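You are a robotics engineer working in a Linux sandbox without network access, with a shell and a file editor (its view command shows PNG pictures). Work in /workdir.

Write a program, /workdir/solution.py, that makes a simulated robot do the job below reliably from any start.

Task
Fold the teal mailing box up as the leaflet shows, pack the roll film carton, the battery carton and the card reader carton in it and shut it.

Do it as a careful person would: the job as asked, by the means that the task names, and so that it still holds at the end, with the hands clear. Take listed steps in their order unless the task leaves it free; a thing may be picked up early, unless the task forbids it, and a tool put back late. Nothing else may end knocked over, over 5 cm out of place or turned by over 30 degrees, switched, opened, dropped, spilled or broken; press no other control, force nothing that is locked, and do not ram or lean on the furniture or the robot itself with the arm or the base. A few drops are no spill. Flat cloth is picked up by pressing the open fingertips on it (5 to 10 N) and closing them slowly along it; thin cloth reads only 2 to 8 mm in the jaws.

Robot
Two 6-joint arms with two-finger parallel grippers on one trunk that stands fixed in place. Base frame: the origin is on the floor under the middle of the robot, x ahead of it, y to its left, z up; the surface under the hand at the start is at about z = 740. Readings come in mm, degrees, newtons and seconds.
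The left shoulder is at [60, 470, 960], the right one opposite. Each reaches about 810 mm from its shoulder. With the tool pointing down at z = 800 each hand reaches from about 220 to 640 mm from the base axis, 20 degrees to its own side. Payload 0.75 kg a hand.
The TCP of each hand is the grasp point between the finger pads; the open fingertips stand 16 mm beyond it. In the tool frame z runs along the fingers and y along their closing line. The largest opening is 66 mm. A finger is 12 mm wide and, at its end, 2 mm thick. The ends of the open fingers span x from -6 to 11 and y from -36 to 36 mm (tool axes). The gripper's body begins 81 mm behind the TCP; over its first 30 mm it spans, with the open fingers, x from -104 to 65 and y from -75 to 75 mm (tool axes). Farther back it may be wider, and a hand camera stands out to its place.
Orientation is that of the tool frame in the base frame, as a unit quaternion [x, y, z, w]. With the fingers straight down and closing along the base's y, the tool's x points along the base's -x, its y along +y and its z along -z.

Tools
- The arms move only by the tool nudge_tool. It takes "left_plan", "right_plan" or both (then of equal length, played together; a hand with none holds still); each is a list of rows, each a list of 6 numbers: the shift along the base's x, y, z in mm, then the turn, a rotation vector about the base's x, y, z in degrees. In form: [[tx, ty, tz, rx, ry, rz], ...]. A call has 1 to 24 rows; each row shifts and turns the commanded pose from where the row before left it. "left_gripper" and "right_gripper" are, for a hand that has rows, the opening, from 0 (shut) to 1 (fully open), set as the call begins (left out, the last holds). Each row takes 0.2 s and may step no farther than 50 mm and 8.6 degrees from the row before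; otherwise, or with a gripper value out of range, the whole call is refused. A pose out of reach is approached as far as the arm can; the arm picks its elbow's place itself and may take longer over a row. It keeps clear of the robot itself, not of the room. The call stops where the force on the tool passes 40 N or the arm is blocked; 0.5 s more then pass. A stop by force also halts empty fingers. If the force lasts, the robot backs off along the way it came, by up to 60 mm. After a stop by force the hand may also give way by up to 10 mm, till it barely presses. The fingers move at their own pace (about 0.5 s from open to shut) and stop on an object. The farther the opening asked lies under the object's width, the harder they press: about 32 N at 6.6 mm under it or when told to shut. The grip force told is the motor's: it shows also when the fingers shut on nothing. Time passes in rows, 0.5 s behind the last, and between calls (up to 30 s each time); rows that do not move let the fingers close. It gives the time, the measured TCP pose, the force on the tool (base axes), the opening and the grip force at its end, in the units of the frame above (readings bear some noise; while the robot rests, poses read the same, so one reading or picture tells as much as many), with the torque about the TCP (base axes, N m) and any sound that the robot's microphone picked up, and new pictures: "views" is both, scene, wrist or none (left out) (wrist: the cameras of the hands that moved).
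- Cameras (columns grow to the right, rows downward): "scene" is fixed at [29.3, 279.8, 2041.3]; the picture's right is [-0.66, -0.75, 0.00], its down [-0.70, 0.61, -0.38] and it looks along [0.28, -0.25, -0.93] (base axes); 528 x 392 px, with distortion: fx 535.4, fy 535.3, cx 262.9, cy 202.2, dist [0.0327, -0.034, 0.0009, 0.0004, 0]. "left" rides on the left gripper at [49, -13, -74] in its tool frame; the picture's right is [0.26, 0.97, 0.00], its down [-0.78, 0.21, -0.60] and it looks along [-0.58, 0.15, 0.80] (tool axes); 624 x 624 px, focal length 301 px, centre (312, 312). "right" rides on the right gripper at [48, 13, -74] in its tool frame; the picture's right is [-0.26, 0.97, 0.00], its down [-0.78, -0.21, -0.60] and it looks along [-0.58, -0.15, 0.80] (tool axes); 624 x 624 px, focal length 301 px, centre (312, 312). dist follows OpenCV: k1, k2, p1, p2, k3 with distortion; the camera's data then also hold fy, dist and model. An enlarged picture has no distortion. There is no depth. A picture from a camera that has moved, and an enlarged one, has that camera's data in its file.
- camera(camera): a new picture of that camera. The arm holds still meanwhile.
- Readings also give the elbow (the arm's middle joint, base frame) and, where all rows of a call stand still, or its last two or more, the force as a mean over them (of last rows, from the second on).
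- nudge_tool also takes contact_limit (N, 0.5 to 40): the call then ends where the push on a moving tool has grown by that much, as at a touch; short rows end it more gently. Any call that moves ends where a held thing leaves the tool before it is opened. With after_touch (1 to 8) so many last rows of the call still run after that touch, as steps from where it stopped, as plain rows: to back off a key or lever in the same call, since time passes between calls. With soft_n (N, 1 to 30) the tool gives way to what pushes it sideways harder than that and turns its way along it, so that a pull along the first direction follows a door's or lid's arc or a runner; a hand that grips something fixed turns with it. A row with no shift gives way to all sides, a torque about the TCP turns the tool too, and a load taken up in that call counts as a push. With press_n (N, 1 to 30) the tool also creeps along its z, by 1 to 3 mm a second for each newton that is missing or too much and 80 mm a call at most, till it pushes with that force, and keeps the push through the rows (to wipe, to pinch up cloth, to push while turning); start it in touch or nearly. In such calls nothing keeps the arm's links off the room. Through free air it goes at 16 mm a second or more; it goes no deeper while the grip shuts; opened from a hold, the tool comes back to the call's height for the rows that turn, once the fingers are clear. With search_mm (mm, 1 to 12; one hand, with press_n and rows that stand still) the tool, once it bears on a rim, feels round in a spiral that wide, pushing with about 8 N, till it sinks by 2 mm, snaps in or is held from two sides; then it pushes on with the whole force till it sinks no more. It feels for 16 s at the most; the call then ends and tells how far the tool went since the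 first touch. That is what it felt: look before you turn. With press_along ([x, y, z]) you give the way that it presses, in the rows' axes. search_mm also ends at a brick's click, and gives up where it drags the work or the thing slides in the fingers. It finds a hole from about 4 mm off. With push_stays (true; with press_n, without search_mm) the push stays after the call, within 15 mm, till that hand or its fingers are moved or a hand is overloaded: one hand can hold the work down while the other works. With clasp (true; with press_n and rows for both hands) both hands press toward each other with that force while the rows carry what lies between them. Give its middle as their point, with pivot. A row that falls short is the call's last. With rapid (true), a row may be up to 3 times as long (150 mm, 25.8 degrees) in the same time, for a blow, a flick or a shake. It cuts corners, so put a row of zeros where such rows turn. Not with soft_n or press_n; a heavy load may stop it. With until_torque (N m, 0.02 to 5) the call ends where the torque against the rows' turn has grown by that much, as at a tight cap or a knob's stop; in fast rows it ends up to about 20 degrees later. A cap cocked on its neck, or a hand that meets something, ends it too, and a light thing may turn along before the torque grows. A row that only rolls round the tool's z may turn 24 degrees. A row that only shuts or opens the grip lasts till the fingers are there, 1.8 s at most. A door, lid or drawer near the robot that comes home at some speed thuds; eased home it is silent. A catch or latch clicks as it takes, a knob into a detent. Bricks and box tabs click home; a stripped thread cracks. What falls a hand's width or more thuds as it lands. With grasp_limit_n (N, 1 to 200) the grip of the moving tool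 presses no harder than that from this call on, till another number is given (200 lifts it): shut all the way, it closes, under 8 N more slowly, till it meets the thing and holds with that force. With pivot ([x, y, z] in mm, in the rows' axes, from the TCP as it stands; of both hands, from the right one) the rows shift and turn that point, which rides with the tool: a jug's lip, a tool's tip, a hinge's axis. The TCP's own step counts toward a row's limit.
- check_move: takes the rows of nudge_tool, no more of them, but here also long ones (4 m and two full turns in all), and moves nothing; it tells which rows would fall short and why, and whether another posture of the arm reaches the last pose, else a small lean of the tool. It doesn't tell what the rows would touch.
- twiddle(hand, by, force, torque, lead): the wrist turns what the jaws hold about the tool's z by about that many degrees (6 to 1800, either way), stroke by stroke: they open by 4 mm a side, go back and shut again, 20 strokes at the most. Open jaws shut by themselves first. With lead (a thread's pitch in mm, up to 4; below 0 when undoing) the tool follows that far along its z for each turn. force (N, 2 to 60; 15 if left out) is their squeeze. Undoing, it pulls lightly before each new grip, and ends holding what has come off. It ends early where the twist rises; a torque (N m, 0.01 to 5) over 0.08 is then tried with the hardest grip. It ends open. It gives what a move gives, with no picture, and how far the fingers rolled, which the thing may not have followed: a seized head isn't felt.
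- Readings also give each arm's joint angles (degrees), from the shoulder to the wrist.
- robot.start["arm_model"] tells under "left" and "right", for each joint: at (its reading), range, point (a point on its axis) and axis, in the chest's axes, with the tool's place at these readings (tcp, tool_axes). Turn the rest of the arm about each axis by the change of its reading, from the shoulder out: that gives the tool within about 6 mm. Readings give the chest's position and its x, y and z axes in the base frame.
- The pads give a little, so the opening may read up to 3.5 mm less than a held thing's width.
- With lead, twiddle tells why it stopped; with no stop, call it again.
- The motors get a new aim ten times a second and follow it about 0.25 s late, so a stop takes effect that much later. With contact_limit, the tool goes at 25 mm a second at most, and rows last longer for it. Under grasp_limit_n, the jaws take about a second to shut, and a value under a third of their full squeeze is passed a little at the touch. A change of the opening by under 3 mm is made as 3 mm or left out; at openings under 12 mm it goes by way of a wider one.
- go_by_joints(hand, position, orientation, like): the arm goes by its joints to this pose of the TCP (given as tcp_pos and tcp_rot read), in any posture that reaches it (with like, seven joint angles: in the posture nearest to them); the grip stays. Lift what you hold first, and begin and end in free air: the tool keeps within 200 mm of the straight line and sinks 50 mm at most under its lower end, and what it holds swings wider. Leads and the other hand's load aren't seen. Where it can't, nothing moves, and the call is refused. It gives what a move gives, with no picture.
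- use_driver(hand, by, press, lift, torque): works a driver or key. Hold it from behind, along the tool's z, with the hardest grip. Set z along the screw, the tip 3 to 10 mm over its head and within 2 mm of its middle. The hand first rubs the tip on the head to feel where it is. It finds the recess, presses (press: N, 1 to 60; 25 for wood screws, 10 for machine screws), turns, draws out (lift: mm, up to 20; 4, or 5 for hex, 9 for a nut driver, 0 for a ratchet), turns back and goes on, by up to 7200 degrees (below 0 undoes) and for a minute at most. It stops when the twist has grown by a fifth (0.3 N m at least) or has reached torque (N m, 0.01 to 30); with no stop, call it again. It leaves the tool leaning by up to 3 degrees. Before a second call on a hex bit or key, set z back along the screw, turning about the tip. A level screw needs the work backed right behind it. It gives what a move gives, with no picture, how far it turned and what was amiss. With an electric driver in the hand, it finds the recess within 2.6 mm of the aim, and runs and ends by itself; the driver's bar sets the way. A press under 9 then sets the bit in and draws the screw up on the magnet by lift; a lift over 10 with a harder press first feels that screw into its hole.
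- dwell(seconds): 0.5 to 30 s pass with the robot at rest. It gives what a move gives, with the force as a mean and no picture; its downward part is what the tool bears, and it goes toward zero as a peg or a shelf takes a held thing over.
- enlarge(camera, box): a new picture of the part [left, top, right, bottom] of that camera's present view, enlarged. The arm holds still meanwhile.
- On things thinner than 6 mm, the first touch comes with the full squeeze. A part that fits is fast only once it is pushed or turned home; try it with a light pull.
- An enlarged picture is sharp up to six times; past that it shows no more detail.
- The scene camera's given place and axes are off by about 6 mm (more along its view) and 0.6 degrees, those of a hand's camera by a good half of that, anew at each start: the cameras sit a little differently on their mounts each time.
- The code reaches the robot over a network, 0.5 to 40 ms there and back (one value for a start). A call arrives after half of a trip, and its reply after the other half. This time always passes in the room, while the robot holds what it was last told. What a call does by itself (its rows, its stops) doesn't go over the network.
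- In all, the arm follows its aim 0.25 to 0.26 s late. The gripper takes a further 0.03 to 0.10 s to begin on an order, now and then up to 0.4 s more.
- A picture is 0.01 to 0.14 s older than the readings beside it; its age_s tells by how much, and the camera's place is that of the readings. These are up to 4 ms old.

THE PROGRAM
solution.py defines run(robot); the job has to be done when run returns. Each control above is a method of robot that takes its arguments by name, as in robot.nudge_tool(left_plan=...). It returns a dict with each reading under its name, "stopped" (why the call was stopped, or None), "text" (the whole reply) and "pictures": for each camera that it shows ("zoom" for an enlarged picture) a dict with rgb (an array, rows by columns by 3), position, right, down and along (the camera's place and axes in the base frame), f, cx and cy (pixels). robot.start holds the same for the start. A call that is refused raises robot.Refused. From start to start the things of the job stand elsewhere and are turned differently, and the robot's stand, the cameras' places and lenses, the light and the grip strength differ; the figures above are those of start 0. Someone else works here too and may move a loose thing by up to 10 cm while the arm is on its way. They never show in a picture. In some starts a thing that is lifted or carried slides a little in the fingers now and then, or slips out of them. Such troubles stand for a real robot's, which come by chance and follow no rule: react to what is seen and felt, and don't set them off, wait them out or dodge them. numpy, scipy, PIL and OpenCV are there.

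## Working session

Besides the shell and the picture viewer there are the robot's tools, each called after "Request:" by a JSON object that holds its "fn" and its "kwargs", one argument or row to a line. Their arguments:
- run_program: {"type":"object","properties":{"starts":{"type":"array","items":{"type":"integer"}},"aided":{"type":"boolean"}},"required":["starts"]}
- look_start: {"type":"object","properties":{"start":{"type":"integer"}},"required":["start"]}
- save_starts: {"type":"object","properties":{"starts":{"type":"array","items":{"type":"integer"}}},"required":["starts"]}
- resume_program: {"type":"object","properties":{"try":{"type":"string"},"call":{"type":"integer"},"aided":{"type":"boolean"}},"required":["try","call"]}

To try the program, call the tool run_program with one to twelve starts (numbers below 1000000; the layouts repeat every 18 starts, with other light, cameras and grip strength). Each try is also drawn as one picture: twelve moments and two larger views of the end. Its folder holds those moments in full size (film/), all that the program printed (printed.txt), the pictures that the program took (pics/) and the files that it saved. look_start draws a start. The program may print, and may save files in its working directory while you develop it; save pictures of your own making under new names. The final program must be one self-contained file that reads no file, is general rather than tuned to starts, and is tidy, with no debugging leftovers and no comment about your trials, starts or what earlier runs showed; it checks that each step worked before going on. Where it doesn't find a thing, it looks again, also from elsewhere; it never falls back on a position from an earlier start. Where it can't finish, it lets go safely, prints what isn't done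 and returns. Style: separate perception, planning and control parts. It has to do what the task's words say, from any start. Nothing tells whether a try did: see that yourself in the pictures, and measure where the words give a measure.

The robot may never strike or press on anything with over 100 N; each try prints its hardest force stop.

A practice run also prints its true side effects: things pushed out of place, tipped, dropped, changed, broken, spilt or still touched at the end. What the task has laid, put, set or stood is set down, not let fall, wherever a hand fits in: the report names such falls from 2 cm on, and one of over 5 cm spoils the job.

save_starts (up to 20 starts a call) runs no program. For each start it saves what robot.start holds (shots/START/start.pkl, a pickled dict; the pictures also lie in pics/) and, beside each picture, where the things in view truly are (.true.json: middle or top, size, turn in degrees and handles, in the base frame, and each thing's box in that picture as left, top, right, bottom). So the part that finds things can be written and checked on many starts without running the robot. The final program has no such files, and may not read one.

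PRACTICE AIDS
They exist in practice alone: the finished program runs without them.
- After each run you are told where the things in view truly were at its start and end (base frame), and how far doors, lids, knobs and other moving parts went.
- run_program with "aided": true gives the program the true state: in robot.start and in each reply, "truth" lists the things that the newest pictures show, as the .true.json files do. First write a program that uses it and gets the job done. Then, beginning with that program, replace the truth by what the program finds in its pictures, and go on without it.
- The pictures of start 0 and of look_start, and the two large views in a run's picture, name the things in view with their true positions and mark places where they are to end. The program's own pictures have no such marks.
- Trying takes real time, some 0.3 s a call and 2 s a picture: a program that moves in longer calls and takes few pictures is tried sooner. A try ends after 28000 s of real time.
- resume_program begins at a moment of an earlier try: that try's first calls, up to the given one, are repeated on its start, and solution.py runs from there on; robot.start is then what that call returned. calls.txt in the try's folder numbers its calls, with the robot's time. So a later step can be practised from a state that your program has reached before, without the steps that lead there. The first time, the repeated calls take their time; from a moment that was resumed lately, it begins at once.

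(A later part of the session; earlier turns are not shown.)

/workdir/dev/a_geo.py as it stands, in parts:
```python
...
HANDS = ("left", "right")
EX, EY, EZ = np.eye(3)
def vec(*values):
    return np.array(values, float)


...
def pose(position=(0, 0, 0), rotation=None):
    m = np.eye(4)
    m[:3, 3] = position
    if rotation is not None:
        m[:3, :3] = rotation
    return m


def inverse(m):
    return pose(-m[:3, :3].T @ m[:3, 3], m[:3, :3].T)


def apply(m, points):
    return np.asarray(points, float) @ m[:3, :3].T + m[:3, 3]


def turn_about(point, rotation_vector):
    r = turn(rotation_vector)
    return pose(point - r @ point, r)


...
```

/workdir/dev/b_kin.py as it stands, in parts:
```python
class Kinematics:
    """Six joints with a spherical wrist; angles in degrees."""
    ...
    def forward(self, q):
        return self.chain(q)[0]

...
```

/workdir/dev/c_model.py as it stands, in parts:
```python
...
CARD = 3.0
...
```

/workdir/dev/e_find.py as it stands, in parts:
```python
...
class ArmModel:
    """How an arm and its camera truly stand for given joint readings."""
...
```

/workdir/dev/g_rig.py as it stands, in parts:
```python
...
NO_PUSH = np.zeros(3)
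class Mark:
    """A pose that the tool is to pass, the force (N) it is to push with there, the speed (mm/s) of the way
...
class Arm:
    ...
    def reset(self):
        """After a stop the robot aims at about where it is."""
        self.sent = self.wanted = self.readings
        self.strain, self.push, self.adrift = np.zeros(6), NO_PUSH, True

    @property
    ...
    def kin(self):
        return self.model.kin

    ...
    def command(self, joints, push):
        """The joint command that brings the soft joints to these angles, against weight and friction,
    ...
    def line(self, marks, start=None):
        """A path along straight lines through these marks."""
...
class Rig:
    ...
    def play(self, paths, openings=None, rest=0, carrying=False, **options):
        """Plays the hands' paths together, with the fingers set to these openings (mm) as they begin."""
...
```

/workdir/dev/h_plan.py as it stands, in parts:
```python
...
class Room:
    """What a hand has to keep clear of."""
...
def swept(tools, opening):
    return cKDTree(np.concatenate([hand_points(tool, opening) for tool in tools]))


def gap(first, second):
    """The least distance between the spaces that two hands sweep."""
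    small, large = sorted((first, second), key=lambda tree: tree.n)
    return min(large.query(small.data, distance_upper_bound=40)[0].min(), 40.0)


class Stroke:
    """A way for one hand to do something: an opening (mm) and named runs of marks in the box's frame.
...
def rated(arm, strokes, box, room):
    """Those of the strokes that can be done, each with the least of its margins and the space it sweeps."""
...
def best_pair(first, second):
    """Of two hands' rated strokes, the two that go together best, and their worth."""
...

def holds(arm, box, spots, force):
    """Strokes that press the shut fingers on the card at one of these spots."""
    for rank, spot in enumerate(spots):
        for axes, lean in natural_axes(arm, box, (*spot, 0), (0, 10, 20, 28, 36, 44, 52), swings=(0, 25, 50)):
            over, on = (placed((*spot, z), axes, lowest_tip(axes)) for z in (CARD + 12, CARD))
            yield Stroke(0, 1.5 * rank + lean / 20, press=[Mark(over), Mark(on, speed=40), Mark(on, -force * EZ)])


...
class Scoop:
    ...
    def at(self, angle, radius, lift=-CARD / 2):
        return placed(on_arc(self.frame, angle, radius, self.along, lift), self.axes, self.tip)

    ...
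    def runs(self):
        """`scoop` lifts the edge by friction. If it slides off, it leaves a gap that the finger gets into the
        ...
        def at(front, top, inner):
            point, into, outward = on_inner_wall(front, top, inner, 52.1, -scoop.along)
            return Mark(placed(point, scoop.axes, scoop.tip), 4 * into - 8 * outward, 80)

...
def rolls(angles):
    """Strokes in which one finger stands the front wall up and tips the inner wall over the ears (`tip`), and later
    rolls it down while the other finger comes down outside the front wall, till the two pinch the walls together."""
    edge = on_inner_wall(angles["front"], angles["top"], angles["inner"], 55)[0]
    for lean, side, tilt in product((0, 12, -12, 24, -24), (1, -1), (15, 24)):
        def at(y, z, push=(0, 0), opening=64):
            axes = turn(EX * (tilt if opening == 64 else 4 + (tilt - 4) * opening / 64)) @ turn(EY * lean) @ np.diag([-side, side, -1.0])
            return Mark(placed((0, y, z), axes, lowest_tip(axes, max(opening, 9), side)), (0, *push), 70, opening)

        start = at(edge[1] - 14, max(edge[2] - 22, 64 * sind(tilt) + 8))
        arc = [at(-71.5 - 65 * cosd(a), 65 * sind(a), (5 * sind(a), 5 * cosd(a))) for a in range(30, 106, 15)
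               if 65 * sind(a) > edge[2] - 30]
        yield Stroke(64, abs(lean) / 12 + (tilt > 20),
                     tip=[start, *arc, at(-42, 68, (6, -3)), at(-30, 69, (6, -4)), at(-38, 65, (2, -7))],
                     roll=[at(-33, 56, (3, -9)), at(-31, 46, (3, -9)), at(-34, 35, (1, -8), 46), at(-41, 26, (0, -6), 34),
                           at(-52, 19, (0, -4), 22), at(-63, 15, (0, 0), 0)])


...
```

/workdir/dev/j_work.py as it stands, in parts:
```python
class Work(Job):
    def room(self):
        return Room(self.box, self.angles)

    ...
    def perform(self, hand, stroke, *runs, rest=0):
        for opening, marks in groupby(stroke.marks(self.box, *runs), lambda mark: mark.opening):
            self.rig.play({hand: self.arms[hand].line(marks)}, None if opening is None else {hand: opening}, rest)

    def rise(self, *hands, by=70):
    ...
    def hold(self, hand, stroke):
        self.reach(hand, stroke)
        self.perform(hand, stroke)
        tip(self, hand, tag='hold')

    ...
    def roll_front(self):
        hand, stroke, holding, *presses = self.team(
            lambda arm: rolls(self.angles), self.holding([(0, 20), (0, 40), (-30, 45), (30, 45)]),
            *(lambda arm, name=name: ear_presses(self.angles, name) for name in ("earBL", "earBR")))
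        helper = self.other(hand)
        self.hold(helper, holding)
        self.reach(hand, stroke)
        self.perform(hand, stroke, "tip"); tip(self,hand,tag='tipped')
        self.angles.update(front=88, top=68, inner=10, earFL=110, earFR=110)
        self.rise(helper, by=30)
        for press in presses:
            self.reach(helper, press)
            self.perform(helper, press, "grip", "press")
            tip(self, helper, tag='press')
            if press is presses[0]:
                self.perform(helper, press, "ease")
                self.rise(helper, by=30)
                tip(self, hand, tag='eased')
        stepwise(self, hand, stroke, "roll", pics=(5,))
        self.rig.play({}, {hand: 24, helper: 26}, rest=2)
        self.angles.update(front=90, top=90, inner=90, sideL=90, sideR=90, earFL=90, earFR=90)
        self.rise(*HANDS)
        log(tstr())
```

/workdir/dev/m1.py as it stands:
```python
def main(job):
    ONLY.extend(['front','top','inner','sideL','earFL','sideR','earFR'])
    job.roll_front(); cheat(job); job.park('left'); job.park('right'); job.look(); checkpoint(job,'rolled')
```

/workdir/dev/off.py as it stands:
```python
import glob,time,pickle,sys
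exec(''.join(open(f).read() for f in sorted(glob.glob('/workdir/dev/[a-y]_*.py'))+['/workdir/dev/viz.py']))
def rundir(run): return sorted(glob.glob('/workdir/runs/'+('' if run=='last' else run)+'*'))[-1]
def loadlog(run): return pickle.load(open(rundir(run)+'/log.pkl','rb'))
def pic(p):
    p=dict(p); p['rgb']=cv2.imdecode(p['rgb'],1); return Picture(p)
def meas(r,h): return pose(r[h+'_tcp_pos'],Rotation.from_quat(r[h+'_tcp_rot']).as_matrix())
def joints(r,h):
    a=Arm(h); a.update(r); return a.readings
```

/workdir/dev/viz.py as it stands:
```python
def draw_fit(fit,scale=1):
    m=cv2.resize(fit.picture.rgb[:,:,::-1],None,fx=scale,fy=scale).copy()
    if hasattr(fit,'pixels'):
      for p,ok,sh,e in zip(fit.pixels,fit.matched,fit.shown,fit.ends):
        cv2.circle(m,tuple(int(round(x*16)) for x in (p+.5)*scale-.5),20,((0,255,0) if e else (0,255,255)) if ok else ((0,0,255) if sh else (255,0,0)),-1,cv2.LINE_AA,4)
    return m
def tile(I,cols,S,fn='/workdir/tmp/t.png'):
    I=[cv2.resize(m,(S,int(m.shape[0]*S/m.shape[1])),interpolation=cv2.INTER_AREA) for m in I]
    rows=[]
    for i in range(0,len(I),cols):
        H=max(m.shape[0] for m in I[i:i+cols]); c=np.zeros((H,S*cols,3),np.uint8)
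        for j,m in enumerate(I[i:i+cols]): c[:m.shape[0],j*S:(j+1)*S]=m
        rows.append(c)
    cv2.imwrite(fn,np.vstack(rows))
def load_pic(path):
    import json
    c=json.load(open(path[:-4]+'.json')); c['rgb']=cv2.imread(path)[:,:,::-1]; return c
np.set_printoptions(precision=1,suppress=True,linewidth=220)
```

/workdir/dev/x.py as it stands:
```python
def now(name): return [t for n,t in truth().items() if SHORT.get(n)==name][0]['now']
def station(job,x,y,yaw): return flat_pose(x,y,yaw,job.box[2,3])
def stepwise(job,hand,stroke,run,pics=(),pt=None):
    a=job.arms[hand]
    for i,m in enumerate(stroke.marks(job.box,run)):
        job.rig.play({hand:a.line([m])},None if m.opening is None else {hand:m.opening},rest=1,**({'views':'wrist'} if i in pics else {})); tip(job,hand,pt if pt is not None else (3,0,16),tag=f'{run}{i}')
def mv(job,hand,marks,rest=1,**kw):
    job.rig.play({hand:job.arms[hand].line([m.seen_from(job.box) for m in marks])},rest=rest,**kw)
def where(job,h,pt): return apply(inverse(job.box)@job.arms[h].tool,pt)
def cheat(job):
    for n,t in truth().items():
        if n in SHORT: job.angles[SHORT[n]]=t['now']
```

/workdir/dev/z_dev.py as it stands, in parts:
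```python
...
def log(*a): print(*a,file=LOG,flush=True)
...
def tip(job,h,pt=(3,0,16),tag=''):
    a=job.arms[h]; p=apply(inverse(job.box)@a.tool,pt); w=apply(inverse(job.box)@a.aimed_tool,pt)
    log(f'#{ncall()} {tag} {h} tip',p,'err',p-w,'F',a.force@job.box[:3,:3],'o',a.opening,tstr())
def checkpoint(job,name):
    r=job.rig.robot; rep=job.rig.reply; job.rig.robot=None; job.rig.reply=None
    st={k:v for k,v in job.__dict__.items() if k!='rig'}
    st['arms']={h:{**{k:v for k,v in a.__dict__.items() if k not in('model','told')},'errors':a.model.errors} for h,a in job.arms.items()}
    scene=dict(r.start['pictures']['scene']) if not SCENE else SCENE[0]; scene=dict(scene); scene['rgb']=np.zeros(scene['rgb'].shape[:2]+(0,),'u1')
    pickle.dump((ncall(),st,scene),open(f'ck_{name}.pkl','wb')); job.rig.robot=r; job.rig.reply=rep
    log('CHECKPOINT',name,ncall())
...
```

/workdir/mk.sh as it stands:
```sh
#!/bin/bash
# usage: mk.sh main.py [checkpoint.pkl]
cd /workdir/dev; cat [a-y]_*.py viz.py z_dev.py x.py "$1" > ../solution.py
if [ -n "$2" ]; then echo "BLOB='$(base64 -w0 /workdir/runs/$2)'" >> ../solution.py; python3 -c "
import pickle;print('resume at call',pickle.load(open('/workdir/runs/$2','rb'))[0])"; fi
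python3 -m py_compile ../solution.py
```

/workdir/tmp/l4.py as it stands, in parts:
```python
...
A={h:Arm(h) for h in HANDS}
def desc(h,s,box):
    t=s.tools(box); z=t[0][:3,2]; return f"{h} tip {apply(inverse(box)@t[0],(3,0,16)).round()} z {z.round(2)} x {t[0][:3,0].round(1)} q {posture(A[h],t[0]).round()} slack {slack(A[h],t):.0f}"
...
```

```bash
cd /workdir && cut -c1-250 runs/025_start5/log.txt
```

```text
team right 9.5
#153 hold left tip [ 1.5 40.2  3.6] err [1.2 0.2 0.6] F [-3.7 -1.7 25.7] o 0.0 TRUE [306.0, 108.0, 741.0]-6.0/0 front=20 earFL=72 sideL=68 earFR=72 sideR=69 top=11
#155 tipped right tip [ -0.5 -65.1  61.5] err [-0.8  3.8  4.8] F [ 5.5 13.2  3.2] o 65.0 TRUE [306.0, 108.0, 741.0]-6.0/0 front=92 inner=9 earFL=119 sideL=72 earFR=119 sideR=72 top=59
#160 press left tip [-39.   82.7  34.4] err [ 0.6 -0.8  1.8] F [-7.2  4.5 18.2] o 3.6 TRUE [306.0, 108.0, 742.0]-6.0/0 front=90 inner=10 earFL=90 sideL=92 earFR=118 sideR=73 top=61
#163 eased right tip [ -0.4 -66.5  61.6] err [-0.6  2.4  4.9] F [2.  6.  1.7] o 64.6 TRUE [306.0, 109.0, 741.0]-6.0/0 front=90 inner=9 earFL=90 sideL=88 earFR=116 sideR=73 top=62
#167 press left tip [43.1 80.7 36.9] err [ 4.  -1.   4.4] F [-1.4  1.4 20.8] o 3.6 TRUE [306.0, 109.0, 742.0]-6.0/0 front=89 inner=9 earFL=90 sideL=88 earFR=90 sideR=92 top=62
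#168 roll0 right tip [ -0.2 -64.1  46.5] err [-0.5 -0.2 -1.2] F [ -3.3 -14.9   8.4] o 64.0 TRUE [306.0, 109.0, 741.0]-6.0/0 front=89 inner=20 earFL=90 sideL=88 earFR=90 sideR=92 top=76
#169 roll1 right tip [ -1.  -61.9  34.6] err [-1.2 -0.  -3.1] F [-2.2 -8.5  6.6] o 64.4 TRUE [306.0, 109.0, 741.0]-6.0/0 front=89 inner=34 earFL=90 sideL=88 earFR=90 sideR=92 top=80
#170 roll2 right tip [ -2.  -57.1  26.5] err [-2.2 -0.6 -3.7] F [ -4.3 -12.6   5.6] o 45.8 TRUE [306.0, 109.0, 741.0]-6.0/0 front=89 inner=38 earFL=90 sideL=89 earFR=90 sideR=92 top=92
#171 roll3 right tip [ -1.9 -57.9  22.3] err [-2.1 -0.2 -0.8] F [ -4.9 -12.2   5.6] o 32.0 TRUE [306.0, 109.0, 741.0]-6.0/0 front=88 inner=47 earFL=90 sideL=90 earFR=90 sideR=92 top=97
#172 !! stopped in row 2 (right hand): the held thing left the tool; the commanded pose is now the measured one
#172 roll4 right tip [ -2.3 -61.6  20.1] err [0. 0. 0.] F [-1.7 -3.1  1.3] o 21.4 TRUE [306.0, 109.0, 741.0]-6.0/0 front=89 inner=63 earFL=90 sideL=90 earFR=90 sideR=92 top=97
#173 roll5 right tip [  0.1 -61.3  29.3] err [-0.1  6.2 14.7] F [ -6.8 -19.    3.5] o 19.6 TRUE [308.0, 109.0, 746.0]-5.0/4 front=89 inner=72 earFL=90 sideL=89 earFR=90 sideR=91 top=91
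TRUE [311.0, 108.0, 801.0]-6.0/12 front=88 inner=67 earFL=90 sideL=89 earFR=90 sideR=89 top=87
#180 fit scene share 0.00 n 0 box [309.1 112.2 739.5] -5.6 front=88 top=87 inner=67 sideL=89 earFL=89 earBL=71 sideR=89 earFR=89 earBR=70 TRUE [298.0, -427.0, 934.0]-2.0/15 front=89 inner=78 earFL=90 sideL=89 earFR=90 sideR=89 top=86
CHECKPOINT rolled 180
real s 96
```

```bash
cd /workdir && cat > tmp/l8.py <<'E'
exec(open('dev/off.py').read())
C=loadlog('025')
for i,(n,kw,r,st) in enumerate(C):
    if i<17 : continue
    s=f"{152+i} {n} "
    for h in HANDS:
        if h+'_tcp_pos' not in r: continue
        K=Kinematics(h); sent,wanted,_=st[h]; q=joints(r,h)
        s+=f"| {h} q-sent {np.round(q-sent,2).tolist()} meas-want {(K.forward(q)-K.forward(wanted))[:3,3]} g {r[h+'_gripper_force']} o {r[h+'_opening']}"
    print(s)
E
python3 tmp/l8.py
```

```text
169 nudge_tool | left q-sent [-0.18, -1.01, -1.1, -0.4, 0.8, 0.23] meas-want [ 3.9 -1.8  4.7] g 21.2 o 3.6| right q-sent [-0.19, -0.35, 0.77, -0.03, -0.14, 0.34] meas-want [-1.3  0.1 -3.1] g 0.6 o 64.4
170 nudge_tool | left q-sent [-0.17, -1.01, -1.11, -0.4, 0.81, 0.24] meas-want [ 3.9 -1.9  4.7] g 21.0 o 3.6| right q-sent [-0.06, -0.19, 0.61, 0.35, -0.4, -0.34] meas-want [-2.2 -0.3 -3.7] g 0.7 o 45.8
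171 nudge_tool | left q-sent [-0.17, -1.0, -1.12, -0.4, 0.81, 0.25] meas-want [ 3.9 -1.9  4.7] g 21.0 o 3.6| right q-sent [0.06, -0.31, 0.73, 0.14, -0.4, -0.32] meas-want [-2.1  0.1 -0.8] g 3.1 o 32.0
172 nudge_tool | left q-sent [-0.24, -1.02, -1.08, -0.26, 0.77, 0.25] meas-want [ 4.1 -1.7  4.7] g 21.4 o 3.6| right q-sent [0.07, -0.33, 0.65, 0.37, -0.18, -0.02] meas-want [-2.4  1.5  2.6] g 6.6 o 21.4
173 nudge_tool | left q-sent [-0.34, 0.01, -0.03, -0.05, 0.03, -0.02] meas-want [ 1.7  1.8 -0. ] g 21.0 o 2.8| right q-sent [0.03, -0.82, 0.36, 0.36, -0.04, -0.48] meas-want [ 0.3  5.9 14.4] g 20.9 o 19.6
174 nudge_tool | left q-sent [-0.19, 0.24, 0.02, -0.02, 0.29, -0.1] meas-want [-0.1  0.2 -0.2] g 0.0 o 25.8| right q-sent [0.04, -0.76, 0.28, -0.15, -0.11, -0.05] meas-want [ 1.9  5.7 14.3] g 3.3 o 24.0
175 nudge_tool | left q-sent [0.03, 1.62, 0.16, 0.09, -0.32, -0.46] meas-want [ 4.1 -2.3  6.5] g 0.1 o 25.8| right q-sent [-0.02, 2.6, -0.96, 0.04, 0.36, -0.28] meas-want [ 2.1  5.9 11.5] g 3.6 o 24.0
176 go_by_joints | left q-sent [0.05, 2.11, 0.66, 0.14, -0.02, -0.18] meas-want [0.  0.4 0.7] g 0.0 o 25.8| right q-sent [-0.03, 2.56, -1.1, 0.04, 0.48, -0.3] meas-want [ 2.3  6.1 12.6] g 3.4 o 24.0
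177 nudge_tool | left q-sent [0.41, 1.31, -0.05, 0.01, -0.47, 0.2] meas-want [ 1.1 -0.8  0.3] g 16.3 o 0.0| right q-sent [-0.06, 2.41, -1.1, 0.09, 0.48, -0.33] meas-want [ 2.5  6.4 14.2] g 4.2 o 24.0
178 go_by_joints | left q-sent [0.3, 1.12, 0.15, -0.04, -0.43, 0.19] meas-want [-0.2 -0.2  0.1] g 16.4 o 0.0| right q-sent [-0.13, 2.88, 0.35, -0.02, 0.06, -0.11] meas-want [0.8 0.5 1.9] g 2.3 o 23.6
179 nudge_tool | left q-sent [0.23, 1.02, 0.28, -0.04, -0.4, 0.18] meas-want [-0.9  0.1 -0.2] g 16.6 o 0.0| right q-sent [0.59, 1.42, -0.13, -0.07, -0.48, 0.4] meas-want [1.6 1.1 0.2] g 15.9 o 15.6
180 enlarge 
```

```bash
cd /workdir && python3 - <<'E'
p='dev/g_rig.py'; s=open(p).read()
s=s.replace('''        self.sent = self.wanted = self.readings
        self.strain, self.push, self.adrift = np.zeros(6), NO_PUSH, True
''','''        self.wanted, self.strain, self.heading, self.adrift = self.readings, np.zeros(6), np.zeros(6), True
        self.sent = self.command(self.joints, NO_PUSH)
''')
open(p,'w').write(s)
p='dev/h_plan.py'; s=open(p).read()
s=s.replace('''at(-34, 35, (1, -8), 46), at(-41, 26, (0, -6), 34),
                           at(-52, 19, (0, -4), 22), at(-63, 15, (0, 0), 0)])''','''at(-33, 34, (1, -8), 48), at(-40, 21, (0, -8), 38),
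                           at(-46, 9, (0, -6), 30)],
                     pinch=[at(-63, 10, opening=0)] * 3,
                     ease=[at(-48, 10, opening=40), at(-42, 40, opening=50), at(-40, 80, opening=50)])''')
open(p,'w').write(s)
p='dev/j_work.py'; s=open(p).read()
s=s.replace('''        stepwise(self, hand, stroke, "roll", pics=(5,))
        self.rig.play({}, {hand: 24, helper: 26}, rest=2)
''','''        stepwise(self, hand, stroke, "roll")
        stepwise(self, hand, stroke, "pinch", pics=(2,))
        stepwise(self, hand, stroke, "ease")
        self.perform(helper, press, "ease")
''')
open(p,'w').write(s)
E
./mk.sh m1.py 023_start5/ck_lifted.pkl
```

```text
resume at call 151
```

Request:
{"fn": "resume_program", "kwargs": {
  "try": "023_start5",
  "call": 151,
  "aided": true
}}

```text
start 5: the program ran to its end; ended at 435 s after 33 calls; force stops 0; side effects: none; picture: runs/026_start5/film.png
truly, at the start (base frame, mm): teal mailing box middle [352.0, 77.0, 741.0], turned -2.0 degrees; roll film carton middle [536.0, -252.0, 762.0], turned 82.0 degrees; teal mailing box inside top [352.0, 79.0, 743.0], turned -2.0 degrees; battery carton middle [453.0, -230.0, 759.0], turned 73.0 degrees; card reader carton middle [369.0, -217.0, 758.0], turned 81.0 degrees; teal mailing box front wall middle [348.0, -21.0, 741.0], turned to -0.0 degrees (shut 90.0, open 0.0); teal mailing box wall top middle [347.0, -51.0, 741.0], turned to -0.0 degrees (shut 90.0, open 0.0); teal mailing box left side middle [239.0, 82.0, 741.0], turned to -0.0 degrees (shut 90.0, open 0.0); teal mailing box right side middle [465.0, 73.0, 741.0], turned to -0.0 degrees (shut 90.0, open 0.0); teal mailing box back wall middle [356.0, 176.0, 741.0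], turned to -0.0 degrees (shut 90.0, open 0.0); teal mailing box inner wall middle [345.0, -80.0, 741.0], turned to -0.0 degrees (shut 90.0, open 0.0); teal mailing box left front ear middle [235.0, -15.0, 741.0], turned to -0.0 degrees (shut 90.0, open 0.0); teal mailing box right front ear middle [461.0, -25.0, 741.0], turned to -0.0 degrees (shut 90.0, open 0.0); teal mailing box left back ear middle [243.0, 180.0, 741.0], turned to 0.0 degrees (shut 90.0, open 0.0); teal mailing box right back ear middle [469.0, 170.0, 741.0], turned to 0.0 degrees (shut 90.0, open 0.0); mail order leaflet middle [633.0, 101.0, 873.0], turned -103.0 degrees
truly, at the end (base frame, mm): teal mailing box middle [307.0, 110.0, 742.0], turned -6.0 degrees; roll film carton middle [536.0, -252.0, 762.0], turned 82.0 degrees; teal mailing box inside top [307.0, 112.0, 743.0], turned -6.0 degrees; battery carton middle [453.0, -230.0, 759.0], turned 73.0 degrees; card reader carton middle [369.0, -217.0, 758.0], turned 81.0 degrees; teal mailing box lid flap middle [335.0, 389.0, 742.0], turned to 0.1 degrees (shut 90.0, open 0.0); yellow plug middle [439.0, -451.0, 747.0], turned -90.0 degrees; green plug middle [447.0, -414.0, 746.0], turned -90.0 degrees; blue plug middle [449.0, 560.0, 746.0], turned -90.0 degrees; white plug middle [450.0, -380.0, 745.0], turned -90.0 degrees; teal mailing box lid middle [326.0, 301.0, 742.0], turned to -0.1 degrees (shut 90.0, open 0.0); teal mailing box left lid wing middle [225.0, 314.0, 742.0], turned to 0.6 degrees (shut 90.0, open 0.0); red plug middle [449.0, 600.0, 746.0], turned -90.0 degrees; teal mailing box right lid wing middle [428.0, 294.0, 742.0], turned to 0.3 degrees (shut 90.0, open 0.0); teal mailing box left back ear middle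 [245.0, 195.0, 776.0], turned to 70.7 degrees (shut 90.0, open 0.0); teal mailing box back wall middle [317.0, 208.0, 742.0], turned to 0.0 degrees (shut 90.0, open 0.0)
truly, parts that move: teal mailing box front wall turns from 90 (shut) to 0 (open) degrees: -0 at the start, -0 to 92.8 on the way, 50.8 at the end; teal mailing box wall top turns from 90 (shut) to 0 (open) degrees: -0 at the start, -0 to 86.8 on the way, 47 at the end; teal mailing box left side turns from 90 (shut) to 0 (open) degrees: -0 at the start, -0 to 92 on the way, 69.5 at the end; teal mailing box right side turns from 90 (shut) to 0 (open) degrees: -0 at the start, -0 to 92 on the way, 69.6 at the end; teal mailing box back wall turns from 90 (shut) to 0 (open) degrees: -0 at the start, -0 to 9.7 on the way, 0 at the end; teal mailing box inner wall turns from 90 (shut) to 0 (open) degrees: -0 at the start, -0 to 86.2 on the way, 45.5 at the end; teal mailing box left front ear turns from 90 (shut) to 0 (open) degrees: -0 at the start, -0 to 119.2 on the way, 72.8 at the end; teal mailing box right front ear turns from 90 (shut) to 0 (open) degrees: -0 at the start, -0 to 119 on the way, 73.3 at the end
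```

```bash
cd /workdir && cut -c1-250 runs/026_start5/log.txt | tail -n +6
```

```text
#167 press left tip [43.  80.3 37.1] err [ 4.  -1.4  4.6] F [ 2.9 -1.2 23.1] o 3.6 TRUE [306.0, 109.0, 742.0]-6.0/0 front=90 inner=9 earFL=90 sideL=88 earFR=90 sideR=92 top=61
#168 roll0 right tip [ -0.4 -63.4  45.7] err [-0.6  0.5 -2. ] F [ -4.2 -14.8   6.6] o 64.0 TRUE [306.0, 109.0, 741.0]-6.0/0 front=90 inner=24 earFL=90 sideL=88 earFR=90 sideR=92 top=74
#169 roll1 right tip [ -0.4 -61.7  35.5] err [-0.7  0.2 -2.2] F [ -3.5 -11.    8.4] o 64.6 TRUE [306.0, 109.0, 741.0]-6.0/0 front=90 inner=40 earFL=90 sideL=88 earFR=90 sideR=92 top=74
#170 roll2 right tip [ -1.9 -56.9  25.5] err [-2.1 -0.5 -3.4] F [ -3.9 -13.6   5.4] o 47.8 TRUE [306.0, 109.0, 741.0]-6.0/0 front=90 inner=52 earFL=90 sideL=89 earFR=90 sideR=92 top=80
#171 roll3 right tip [ -2.4 -60.4  12.2] err [-2.6 -1.7 -5.3] F [ -4.7 -11.7   4.1] o 38.2 TRUE [306.0, 109.0, 742.0]-6.0/0 front=90 inner=67 earFL=90 sideL=89 earFR=90 sideR=92 top=84
#172 roll4 right tip [ -2.5 -61.3   3.4] err [-2.7 -0.5 -3.2] F [ -3.9 -13.2   5.4] o 30.8 TRUE [306.0, 109.0, 743.0]-6.0/1 front=89 inner=74 earFL=90 sideL=89 earFR=90 sideR=92 top=87
#173 pinch0 right tip [ -2.1 -61.8  15.4] err [-2.3  5.7  5.8] F [ -5.4 -11.5   2.2] o 20.4 TRUE [306.0, 108.0, 749.0]-6.0/6 front=89 inner=85 earFL=90 sideL=89 earFR=90 sideR=91 top=82
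#174 pinch1 right tip [ -2.1 -62.1  15.6] err [-2.4  5.4  5.9] F [ -5.6 -13.9   4.2] o 20.2 TRUE [306.0, 108.0, 749.0]-6.0/6 front=89 inner=86 earFL=90 sideL=89 earFR=90 sideR=91 top=81
#175 pinch2 right tip [ -2.  -62.4  15.5] err [-2.3  5.1  5.9] F [ -5.2 -13.3   4.3] o 20.0 TRUE [306.0, 108.0, 749.0]-6.0/6 front=89 inner=86 earFL=90 sideL=89 earFR=90 sideR=91 top=81
#176 ease0 right tip [ -2.  -64.4   7.3] err [-2.2  3.3  1.1] F [ 5.6 18.6 -5. ] o 40.8 TRUE [306.0, 108.0, 746.0]-6.0/4 front=88 inner=80 earFL=89 sideL=88 earFR=90 sideR=91 top=78
#177 ease1 right tip [ -2.5 -64.   34.7] err [-2.8  2.4  0.1] F [ 4.7 15.  -5.7] o 50.0 TRUE [306.0, 105.0, 753.0]-5.0/10 front=87 inner=74 earFL=89 sideL=88 earFR=90 sideR=90 top=72
#178 ease2 right tip [ -1.6 -63.5  74.2] err [-1.8  0.9 -0.4] F [-0.4 -2.  -5.5] o 49.6 TRUE [306.0, 105.0, 753.0]-5.0/9 front=72 inner=51 earFL=86 sideL=83 earFR=89 sideR=90 top=53
TRUE [307.0, 110.0, 742.0]-6.0/0 front=51 inner=46 earFL=73 earFR=73 sideR=70 top=47
#184 fit scene share 0.82 n 324 box [310.6 114.3 739.5] -5.3 front=50 top=47 inner=45 sideL=90 earFL=73 earBL=71 sideR=70 earFR=73 earBR=74 TRUE [307.0, 110.0, 742.0]-6.0/0 
CHECKPOINT rolled 184
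real s 88
```

```bash
cd /workdir && python3 - <<'E'
p='dev/j_work.py'; s=open(p).read()
i=s.index("            if press is presses[0]:")
s=s[:i]+'''            self.perform(helper, press, "ease")
            self.rise(helper, by=30)
        self.hold(helper, holding)
        self.perform(hand, stroke, "roll"); tip(self,hand,tag='rolled')
        self.perform(hand, stroke, "pinch"); tip(self,hand,tag='pinched')
'''
open(p,'w').write(s)
p='dev/h_plan.py'; s=open(p).read()
s=s.replace("at(-46, 9, (0, -6), 30)]","at(-46, 12, (0, -3), 30)]")
open(p,'w').write(s)
E
cat > dev/m1.py <<'E'
def main(job):
    ONLY.extend(['front','top','inner','sideL','sideR'])
    job.roll_front(); cheat(job); checkpoint(job,'pinched')
    R,L=job.arms['right'],job.arms['left']; B=job.box[:3,:3]
    T=R.aimed_tool; p=apply(T,(3,0,16)); H=L.aimed_tool
    def go(tilt,fy,fz,hy=0):
        job.rig.play({'right':R.line([Mark(turn_about(p,B[:,0]*tilt)@T,B@vec(0,fy,fz),30)]),'left':L.line([Mark(H,B@vec(0,hy,-26))])},rest=2); tip(job,'right',tag=f'{tilt},{fy},{fz}')
    for t in (-8,8,-8,8,0): go(t,0,0)
    for fy,fz in ((-12,0),(-12,8),(-22,0),(-22,8),(-22,14)): go(0,fy,fz,max(0,-fy-10))
    for t in (-8,8,0): go(t,-22,8,12)
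    go(0,0,0)
E
./mk.sh m1.py 023_start5/ck_lifted.pkl
```

```text
resume at call 151
```

Request:
{"fn": "resume_program", "kwargs": {
  "try": "023_start5",
  "call": 151,
  "aided": true
}}

```text
start 5: the program ran to its end; ended at 441 s after 38 calls; force stops 1, the hardest at 40 N; side effects: order box is still touched; order box front is still touched; order box inner is still touched; picture: runs/027_start5/film.png
truly, at the start (base frame, mm): teal mailing box middle [352.0, 77.0, 741.0], turned -2.0 degrees; roll film carton middle [536.0, -252.0, 762.0], turned 82.0 degrees; teal mailing box inside top [352.0, 79.0, 743.0], turned -2.0 degrees; battery carton middle [453.0, -230.0, 759.0], turned 73.0 degrees; card reader carton middle [369.0, -217.0, 758.0], turned 81.0 degrees; teal mailing box front wall middle [348.0, -21.0, 741.0], turned to -0.0 degrees (shut 90.0, open 0.0); teal mailing box wall top middle [347.0, -51.0, 741.0], turned to -0.0 degrees (shut 90.0, open 0.0); teal mailing box left side middle [239.0, 82.0, 741.0], turned to -0.0 degrees (shut 90.0, open 0.0); teal mailing box right side middle [465.0, 73.0, 741.0], turned to -0.0 degrees (shut 90.0, open 0.0); teal mailing box back wall middle [356.0, 176.0, 741.0], turned to -0.0 degrees (shut 90.0, open 0.0); teal mailing box inner wall middle [345.0, -80.0, 741.0], turned to -0.0 degrees (shut 90.0, open 0.0); teal mailing box left front ear middle [235.0, -15.0, 741.0], turned to -0.0 degrees (shut 90.0, open 0.0); teal mailing box right front ear middle [461.0, -25.0, 741.0], turned to -0.0 degrees (shut 90.0, open 0.0); teal mailing box left back ear middle [243.0, 180.0, 741.0], turned to 0.0 degrees (shut 90.0, open 0.0); teal mailing box right back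 ear middle [469.0, 170.0, 741.0], turned to 0.0 degrees (shut 90.0, open 0.0); mail order leaflet middle [633.0, 101.0, 873.0], turned -103.0 degrees
truly, at the end (base frame, mm): teal mailing box middle [308.0, 104.0, 742.0], turned -6.0 degrees; roll film carton middle [536.0, -252.0, 762.0], turned 82.0 degrees; teal mailing box inside top [308.0, 106.0, 743.0], turned -6.0 degrees; battery carton middle [453.0, -230.0, 759.0], turned 73.0 degrees; card reader carton middle [369.0, -217.0, 758.0], turned 81.0 degrees; teal mailing box front wall middle [300.0, 33.0, 768.0], turned to 90.0 degrees (shut 90.0, open 0.0); teal mailing box inner wall middle [301.0, 41.0, 771.0], turned to 114.2 degrees (shut 90.0, open 0.0); teal mailing box wall top middle [300.0, 36.0, 796.0], turned to 62.6 degrees (shut 90.0, open 0.0); teal mailing box back wall middle [319.0, 202.0, 742.0], turned to -0.3 degrees (shut 90.0, open 0.0); teal mailing box left front ear middle [243.0, 43.0, 769.0], turned to 89.6 degrees (shut 90.0, open 0.0); teal mailing box right front ear middle [358.0, 30.0, 769.0], turned to 89.6 degrees (shut 90.0, open 0.0); teal mailing box right back ear middle [376.0, 174.0, 770.0], turned to 72.8 degrees (shut 90.0, open 0.0); teal mailing box left back ear middle [257.0, 188.0, 769.0], turned to 70.8 degrees (shut 90.0, open 0.0); teal mailing box right side middle [395.0, 95.0, 768.0], turned to 88.1 degrees (shut 90.0, open 0.0); teal mailing box left side middle [221.0, 114.0, 768.0], turned to 88.1 degrees (shut 90.0, open 0.0); teal mailing box lid middle [329.0, 294.0, 742.0], turned to -0.1 degrees (shut 90.0, open 0.0)
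truly, parts that move: teal mailing box front wall turns from 90 (shut) to 0 (open) degrees: -0 at the start, -0 to 91.9 on the way, 90 at the end; teal mailing box wall top turns from 90 (shut) to 0 (open) degrees: -0 at the start, -0 to 72.8 on the way, 62.6 at the end; teal mailing box left side turns from 90 (shut) to 0 (open) degrees: -0 at the start, -0 to 92 on the way, 88.1 at the end; teal mailing box right side turns from 90 (shut) to 0 (open) degrees: -0 at the start, -0 to 92 on the way, 88.1 at the end; teal mailing box back wall turns from 90 (shut) to 0 (open) degrees: -0 at the start, -0.3 to 1.5 on the way, -0.3 at the end; teal mailing box inner wall turns from 90 (shut) to 0 (open) degrees: -0 at the start, -0 to 115 on the way, 114.2 at the end; teal mailing box left front ear turns from 90 (shut) to 0 (open) degrees: -0 at the start, -0 to 118.8 on the way, 89.6 at the end; teal mailing box right front ear turns from 90 (shut) to 0 (open) degrees: -0 at the start, -0 to 118.6 on the way, 89.6 at the end
TROUBLE a move was cut short: stopped in row 7 (right hand): the force on the tool passed its limit at 40 N (the readings are from after the stop); the commanded pose is now the measured one
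```

```bash
cd /workdir && cut -c1-250 runs/027_start5/log.txt | tail -n +5
```

```text
#167 press left tip [42.7 80.7 36.6] err [ 3.7 -1.   4. ] F [ 2.9 -0.9 23.6] o 3.6 TRUE [306.0, 109.0, 742.0]-6.0/0 front=89 inner=9 sideL=88 sideR=92 top=62
#172 hold left tip [ 1.2 40.8  3.2] err [0.9 0.9 0.2] F [-3.2  3.  27.1] o 0.0 TRUE [307.0, 110.0, 741.0]-7.0/0 front=88 inner=9 sideL=87 sideR=87 top=64
#176 rolled right tip [ -2.5 -57.6  11.6] err [-2.7  3.2  1.9] F [ -4.9 -12.6   4.8] o 30.0 TRUE [307.0, 110.0, 741.0]-7.0/0 front=88 inner=86 sideL=88 sideR=87 top=69
#177 pinched right tip [ -2.5 -65.7  10.3] err [-2.7  1.8  0.6] F [ -4.9 -15.3   3.2] o 10.4 TRUE [308.0, 110.0, 741.0]-7.0/0 front=90 inner=108 sideL=88 sideR=88 top=70
CHECKPOINT pinched 177
#178 -8,0,0 right tip [ -2.3 -66.8   9.7] err [-2.5  0.7 -0. ] F [ -6.5 -20.2   1.6] o 8.8 TRUE [308.0, 110.0, 741.0]-7.0/0 front=90 inner=109 sideL=88 sideR=88 top=71
#179 8,0,0 right tip [ -2.3 -64.5   9. ] err [-2.5  3.  -0.6] F [ 7.5 24.1 -7.1] o 13.6 TRUE [308.0, 110.0, 741.0]-7.0/0 front=90 inner=110 sideL=88 sideR=88 top=66
#180 -8,0,0 right tip [ -3.4 -68.    8.6] err [-3.7 -0.5 -1. ] F [ -7.7 -22.2   0.5] o 8.8 TRUE [307.0, 109.0, 741.0]-7.0/0 front=90 inner=111 sideL=88 sideR=88 top=69
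#181 8,0,0 right tip [ -3.4 -65.9   8.7] err [-3.6  1.6 -1. ] F [ 5.4 19.7 -5.1] o 13.4 TRUE [307.0, 109.0, 741.0]-7.0/0 front=90 inner=114 sideL=88 sideR=88 top=61
#182 0,0,0 right tip [ -3.6 -67.9   8.6] err [-3.8 -0.4 -1.1] F [ -6.7 -16.7   1.6] o 8.8 TRUE [307.0, 108.0, 741.0]-7.0/0 front=90 inner=114 sideL=88 sideR=88 top=66
#183 0,-12,0 right tip [ -3.  -68.2   9.2] err [-3.3 -0.7 -0.5] F [ 1.1 15.8  4. ] o 8.8 TRUE [307.0, 108.0, 741.0]-7.0/0 front=90 inner=114 sideL=88 sideR=88 top=66
#184 0,-12,8 right tip [ -3.2 -68.3   8.6] err [-3.4 -0.8 -1.1] F [  3.2  19.8 -12.9] o 8.8 TRUE [307.0, 108.0, 742.0]-7.0/0 front=90 inner=114 sideL=88 sideR=88 top=66
#185 0,-22,0 right tip [ -2.4 -69.3   9.1] err [-2.6 -1.8 -0.5] F [-1.1 15.3  2.2] o 8.6 TRUE [308.0, 107.0, 741.0]-7.0/0 front=90 inner=114 sideL=88 sideR=88 top=66
#186 0,-22,8 right tip [ -2.3 -69.3   9.1] err [-2.6 -1.8 -0.6] F [ -2.2  13.9 -13.1] o 8.6 TRUE [308.0, 107.0, 742.0]-7.0/0 front=90 inner=114 sideL=88 sideR=88 top=66
#187 0,-22,14 right tip [ -1.6 -69.3  10.2] err [-1.9 -1.8  0.6] F [  1.   24.  -14.2] o 8.8 TRUE [308.0, 107.0, 742.0]-7.0/1 front=90 inner=115 sideL=88 sideR=88 top=65
#188 -8,-22,8 right tip [ -0.5 -70.2  13.2] err [-0.8 -2.7  3.5] F [-7.1 -6.9 -1.6] o 8.6 TRUE [309.0, 106.0, 743.0]-7.0/1 front=90 inner=115 sideL=88 sideR=88 top=65
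#189 !! stops so far: 1, the hardest at 40 N
#189 !! stopped in row 7 (right hand): the force on the tool passed its limit at 40 N (the readings are from after the stop); the commanded pose is now the measured one
TROUBLE a move was cut short: stopped in row 7 (right hand): the force on the tool passed its limit at 40 N (the readings are from after the stop); the commanded pose is now the measured one
real s 99
```

```bash
cd /workdir
python3 - <<'E'
p='dev/h_plan.py'; s=open(p).read()
s=s.replace("def holds(arm, box, spots, force):","def holds(arm, box, spots, force, height=CARD):").replace("for z in (CARD + 12, CARD))","for z in (height + 12, height))")
open(p,'w').write(s)
E
cat > dev/m1.py <<'E'
def main(job):
    ONLY.extend(['front','top','inner','sideL','sideR'])
    R,L=job.arms['right'],job.arms['left']; B=job.box[:3,:3]
    T=R.aimed_tool
    def go(fz,o):
        job.rig.play({'right':R.line([Mark(T,B@vec(0,0,fz),30)])},{'right':o},rest=4); tip(job,'right',tag=f'{fz},{o}')
    go(0,15); go(0,0); go(-15,0); go(-28,0); go(0,15); go(0,0)
    H=rated(L,holds(L,job.box,[(-50,-67),(-62,-67),(-72,-67)],30,57),job.box,job.room())
    w,_,s=best_pair([(16,Stroke(0),swept([T],10))],H); log(w,s.runs['press'][1].tool)
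    job.rise('left',by=30); job.hold('left',s); go(-15,0); go(0,15); job.rise('left',by=20); go(0,15); go(0,30)
E
./mk.sh m1.py 027_start5/ck_pinched.pkl
```

```text
resume at call 177
```

Request:
{"fn": "resume_program", "kwargs": {
  "try": "027_start5",
  "call": 177,
  "aided": true
}}

```text
start 5: the program crashed; ended at 434 s after 6 calls; force stops 0; side effects: order box is still touched; order box front is still touched; order box inner is still touched; order box right back ear is still touched; picture: runs/028_start5/film.png
truly, at the start (base frame, mm): teal mailing box middle [352.0, 77.0, 741.0], turned -2.0 degrees; roll film carton middle [536.0, -252.0, 762.0], turned 82.0 degrees; teal mailing box inside top [352.0, 79.0, 743.0], turned -2.0 degrees; battery carton middle [453.0, -230.0, 759.0], turned 73.0 degrees; card reader carton middle [369.0, -217.0, 758.0], turned 81.0 degrees; teal mailing box front wall middle [348.0, -21.0, 741.0], turned to -0.0 degrees (shut 90.0, open 0.0); teal mailing box wall top middle [347.0, -51.0, 741.0], turned to -0.0 degrees (shut 90.0, open 0.0); teal mailing box left side middle [239.0, 82.0, 741.0], turned to -0.0 degrees (shut 90.0, open 0.0); teal mailing box right side middle [465.0, 73.0, 741.0], turned to -0.0 degrees (shut 90.0, open 0.0); teal mailing box back wall middle [356.0, 176.0, 741.0], turned to -0.0 degrees (shut 90.0, open 0.0); teal mailing box inner wall middle [345.0, -80.0, 741.0], turned to -0.0 degrees (shut 90.0, open 0.0); teal mailing box left front ear middle [235.0, -15.0, 741.0], turned to -0.0 degrees (shut 90.0, open 0.0); teal mailing box right front ear middle [461.0, -25.0, 741.0], turned to -0.0 degrees (shut 90.0, open 0.0); teal mailing box left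 back ear middle [243.0, 180.0, 741.0], turned to 0.0 degrees (shut 90.0, open 0.0); teal mailing box right back ear middle [469.0, 170.0, 741.0], turned to 0.0 degrees (shut 90.0, open 0.0); mail order leaflet middle [633.0, 101.0, 873.0], turned -103.0 degrees
truly, at the end (base frame, mm): teal mailing box middle [308.0, 110.0, 742.0], turned -7.0 degrees; roll film carton middle [536.0, -252.0, 762.0], turned 82.0 degrees; teal mailing box inside top [308.0, 112.0, 743.0], turned -7.0 degrees; battery carton middle [453.0, -230.0, 759.0], turned 73.0 degrees; card reader carton middle [369.0, -217.0, 758.0], turned 81.0 degrees; teal mailing box front wall middle [299.0, 39.0, 768.0], turned to 90.1 degrees (shut 90.0, open 0.0); teal mailing box inner wall middle [300.0, 45.0, 771.0], turned to 113.8 degrees (shut 90.0, open 0.0); teal mailing box wall top middle [299.0, 42.0, 796.0], turned to 66.1 degrees (shut 90.0, open 0.0); teal mailing box back wall middle [320.0, 207.0, 741.0], turned to 0.2 degrees (shut 90.0, open 0.0); teal mailing box right back ear middle [376.0, 179.0, 769.0], turned to 72.7 degrees (shut 90.0, open 0.0); teal mailing box left back ear middle [258.0, 195.0, 769.0], turned to 70.8 degrees (shut 90.0, open 0.0); teal mailing box right side middle [395.0, 99.0, 768.0], turned to 88.1 degrees (shut 90.0, open 0.0); teal mailing box left side middle [221.0, 121.0, 768.0], turned to 88.1 degrees (shut 90.0, open 0.0); teal mailing box lid middle [332.0, 300.0, 742.0], turned to -0.1 degrees (shut 90.0, open 0.0); teal mailing box right lid wing middle [433.0, 290.0, 742.0], turned to 0.3 degrees (shut 90.0, open 0.0); teal mailing box left lid wing middle [231.0, 315.0, 742.0], turned to 0.4 degrees (shut 90.0, open 0.0)
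truly, parts that move: teal mailing box front wall turns from 90 (shut) to 0 (open) degrees: -0 at the start, -0 to 91.9 on the way, 90.1 at the end; teal mailing box wall top turns from 90 (shut) to 0 (open) degrees: -0 at the start, -0 to 72.8 on the way, 66.1 at the end; teal mailing box left side turns from 90 (shut) to 0 (open) degrees: -0 at the start, -0 to 92 on the way, 88.1 at the end; teal mailing box right side turns from 90 (shut) to 0 (open) degrees: -0 at the start, -0 to 92 on the way, 88.1 at the end; teal mailing box back wall turns from 90 (shut) to 0 (open) degrees: -0 at the start, -0 to 0.3 on the way, 0.2 at the end; teal mailing box inner wall turns from 90 (shut) to 0 (open) degrees: -0 at the start, -0 to 113.8 on the way, 113.8 at the end; teal mailing box left front ear turns from 90 (shut) to 0 (open) degrees: -0 at the start, -0 to 118.8 on the way, 89.7 at the end; teal mailing box right front ear turns from 90 (shut) to 0 (open) degrees: -0 at the start, -0 to 118.6 on the way, 89.7 at the end
Traceback (most recent call last):
  File "solution.py", line 1430, in run
    try: main(restore(robot,BLOB) if 'BLOB' in globals() else Work(robot))
         ~~~~^^^^^^^^^^^^^^^^^^^^^^^^^^^^^^^^^^^^^^^^^^^^^^^^^^^^^^^^^^^^^
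  File "solution.py", line 1453, in main
    w,_,s=best_pair([(16,Stroke(0),swept([T],10))],H); log(w,s.runs['press'][1].tool)
                                                             ^^^^^^
AttributeError: 'NoneType' object has no attribute 'runs'
```

```bash
cd /workdir && cut -c1-250 runs/028_start5/log.txt
```

```text
#178 0,15 right tip [ -2.3 -65.6  10.6] err [-2.5  1.9  0.9] F [0.5 0.2 2.8] o 15.6 TRUE [308.0, 110.0, 741.0]-7.0/0 front=90 inner=108 sideL=88 sideR=88 top=67
#179 0,0 right tip [ -2.4 -66.   10.5] err [-2.7  1.5  0.8] F [-1.  -1.   4.5] o 8.8 TRUE [308.0, 110.0, 741.0]-7.0/0 front=90 inner=112 sideL=88 sideR=88 top=68
#180 -15,0 right tip [ -1.8 -66.6  10.4] err [-2.1  0.9  0.7] F [ 1.9  4.  18.1] o 8.8 TRUE [308.0, 110.0, 741.0]-7.0/0 front=90 inner=112 sideL=88 sideR=88 top=68
#181 -28,0 right tip [ -1.7 -66.6  10.6] err [-2.   0.9  0.9] F [ 5.2 13.3 29.1] o 8.8 TRUE [308.0, 110.0, 741.0]-7.0/0 front=90 inner=111 sideL=88 sideR=88 top=70
#182 0,15 right tip [ -2.7 -66.1   8.3] err [-2.9  1.4 -1.4] F [ 2.1  5.6 -5.7] o 15.2 TRUE [308.0, 110.0, 741.0]-7.0/0 front=90 inner=110 sideL=88 sideR=88 top=66
#183 0,0 right tip [ -2.7 -66.3   8.7] err [-2.9  1.2 -0.9] F [-1.7 -3.2 -5.9] o 8.8 TRUE [308.0, 110.0, 742.0]-7.0/0 front=90 inner=114 sideL=88 sideR=88 top=66
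real s 22
```

```bash
cd /workdir && cat > tmp/l7.py <<'E'
__name__='x'; exec(open('tmp/l4.py').read())
n,st,_=pickle.load(open('runs/027_start5/ck_pinched.pkl','rb')); box,an=st['box'],st['angles']
a=st['arms']['right']; M=ArmModel('right',a['errors']); T=M.kin.forward(a['wanted']+M.offset); L=A['left']; room=Room(box,an)
print(inverse(box)@T,an)
for sx in (-30,-50,-70,50,70):
  for dx in (0,30):
    H=rated(L,holds(L,box,[(sx,-67)],30,57),box,room); S=swept([pose(box[:3,0]*dx)@T],10)
    w,_,s=best_pair([(16,Stroke(0),S)],H)
    print(sx,dx,len(H),round(max([gap(S,h[2]) for h in H]+[0])),w, desc('left',s,box) if s else '')
E
python3 tmp/l7.py
```

```text
[[ -1.   -0.    0.    3.2]
 [ -0.    1.    0.1 -68.6]
 [ -0.    0.1  -1.   25.6]
 [  0.    0.    0.    1. ]] {'front': 89.8, 'top': 69.6, 'inner': 108.2, 'back': 0.1, 'lid': -0.1, 'flap': np.float64(0.29274327245997955), 'sideL': 88.0, 'wingL': np.float64(-0.16270330521864065), 'earFL': 89.9, 'earBL': 70.8, 'sideR': 87.8, 'wingR': np.float64(-0.10055713824348851), 'earFR': 90.0, 'earBR': 72.6}
-30 0 54 3 -inf 
-30 30 54 5 -inf 
-50 0 54 5 -inf 
-50 30 54 13 -0.4456543762236236 left tip [-50. -67.  69.] z [ 0.2 -0.4 -0.9] x [ 0.9  0.4 -0. ] q [ 66.  20. 118.  -1.  14. -89.] slack 4
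-70 0 54 7 -inf 
-70 30 54 31 13.842473811465371 left tip [-70. -67.  69.] z [ 0.1 -0.3 -0.9] x [ 0.9  0.4 -0. ] q [ 68.  21. 113.  -0.  26. -89.] slack 16
50 0 54 6 -inf 
50 30 54 3 -inf 
70 0 58 9 -inf 
70 30 58 3 -inf 
```

```bash
cd /workdir && cat > dev/m1.py <<'E'
def main(job):
    ONLY.extend(['front','top','inner','sideL','sideR'])
    R,L=job.arms['right'],job.arms['left']; B=job.box[:3,:3]
    T=R.aimed_tool
    def go(fz,o):
        job.rig.play({'right':R.line([Mark(T,B@vec(0,0,fz),30)])},{'right':o},rest=4); tip(job,'right',tag=f'{fz},{o}')
    go(0,15); T=pose(B@vec(35,0,0))@T; go(0,15); go(0,22); go(0,0)
    H=rated(L,holds(L,job.box,[(-66,-66)],20,57),job.box,job.room())
    w,_,s=best_pair([(16,Stroke(0),swept([T],10))],H); log(w)
    job.rise('left',by=30); job.hold('left',s); go(0,13)
    job.rig.play({'left':[(L.aim,-31*EZ)]},rest=3); tip(job,'left')
    go(0,0); go(0,15); job.rise('left',by=20); go(0,15); go(0,30)
E
./mk.sh m1.py 027_start5/ck_pinched.pkl
```

```text
resume at call 177
```

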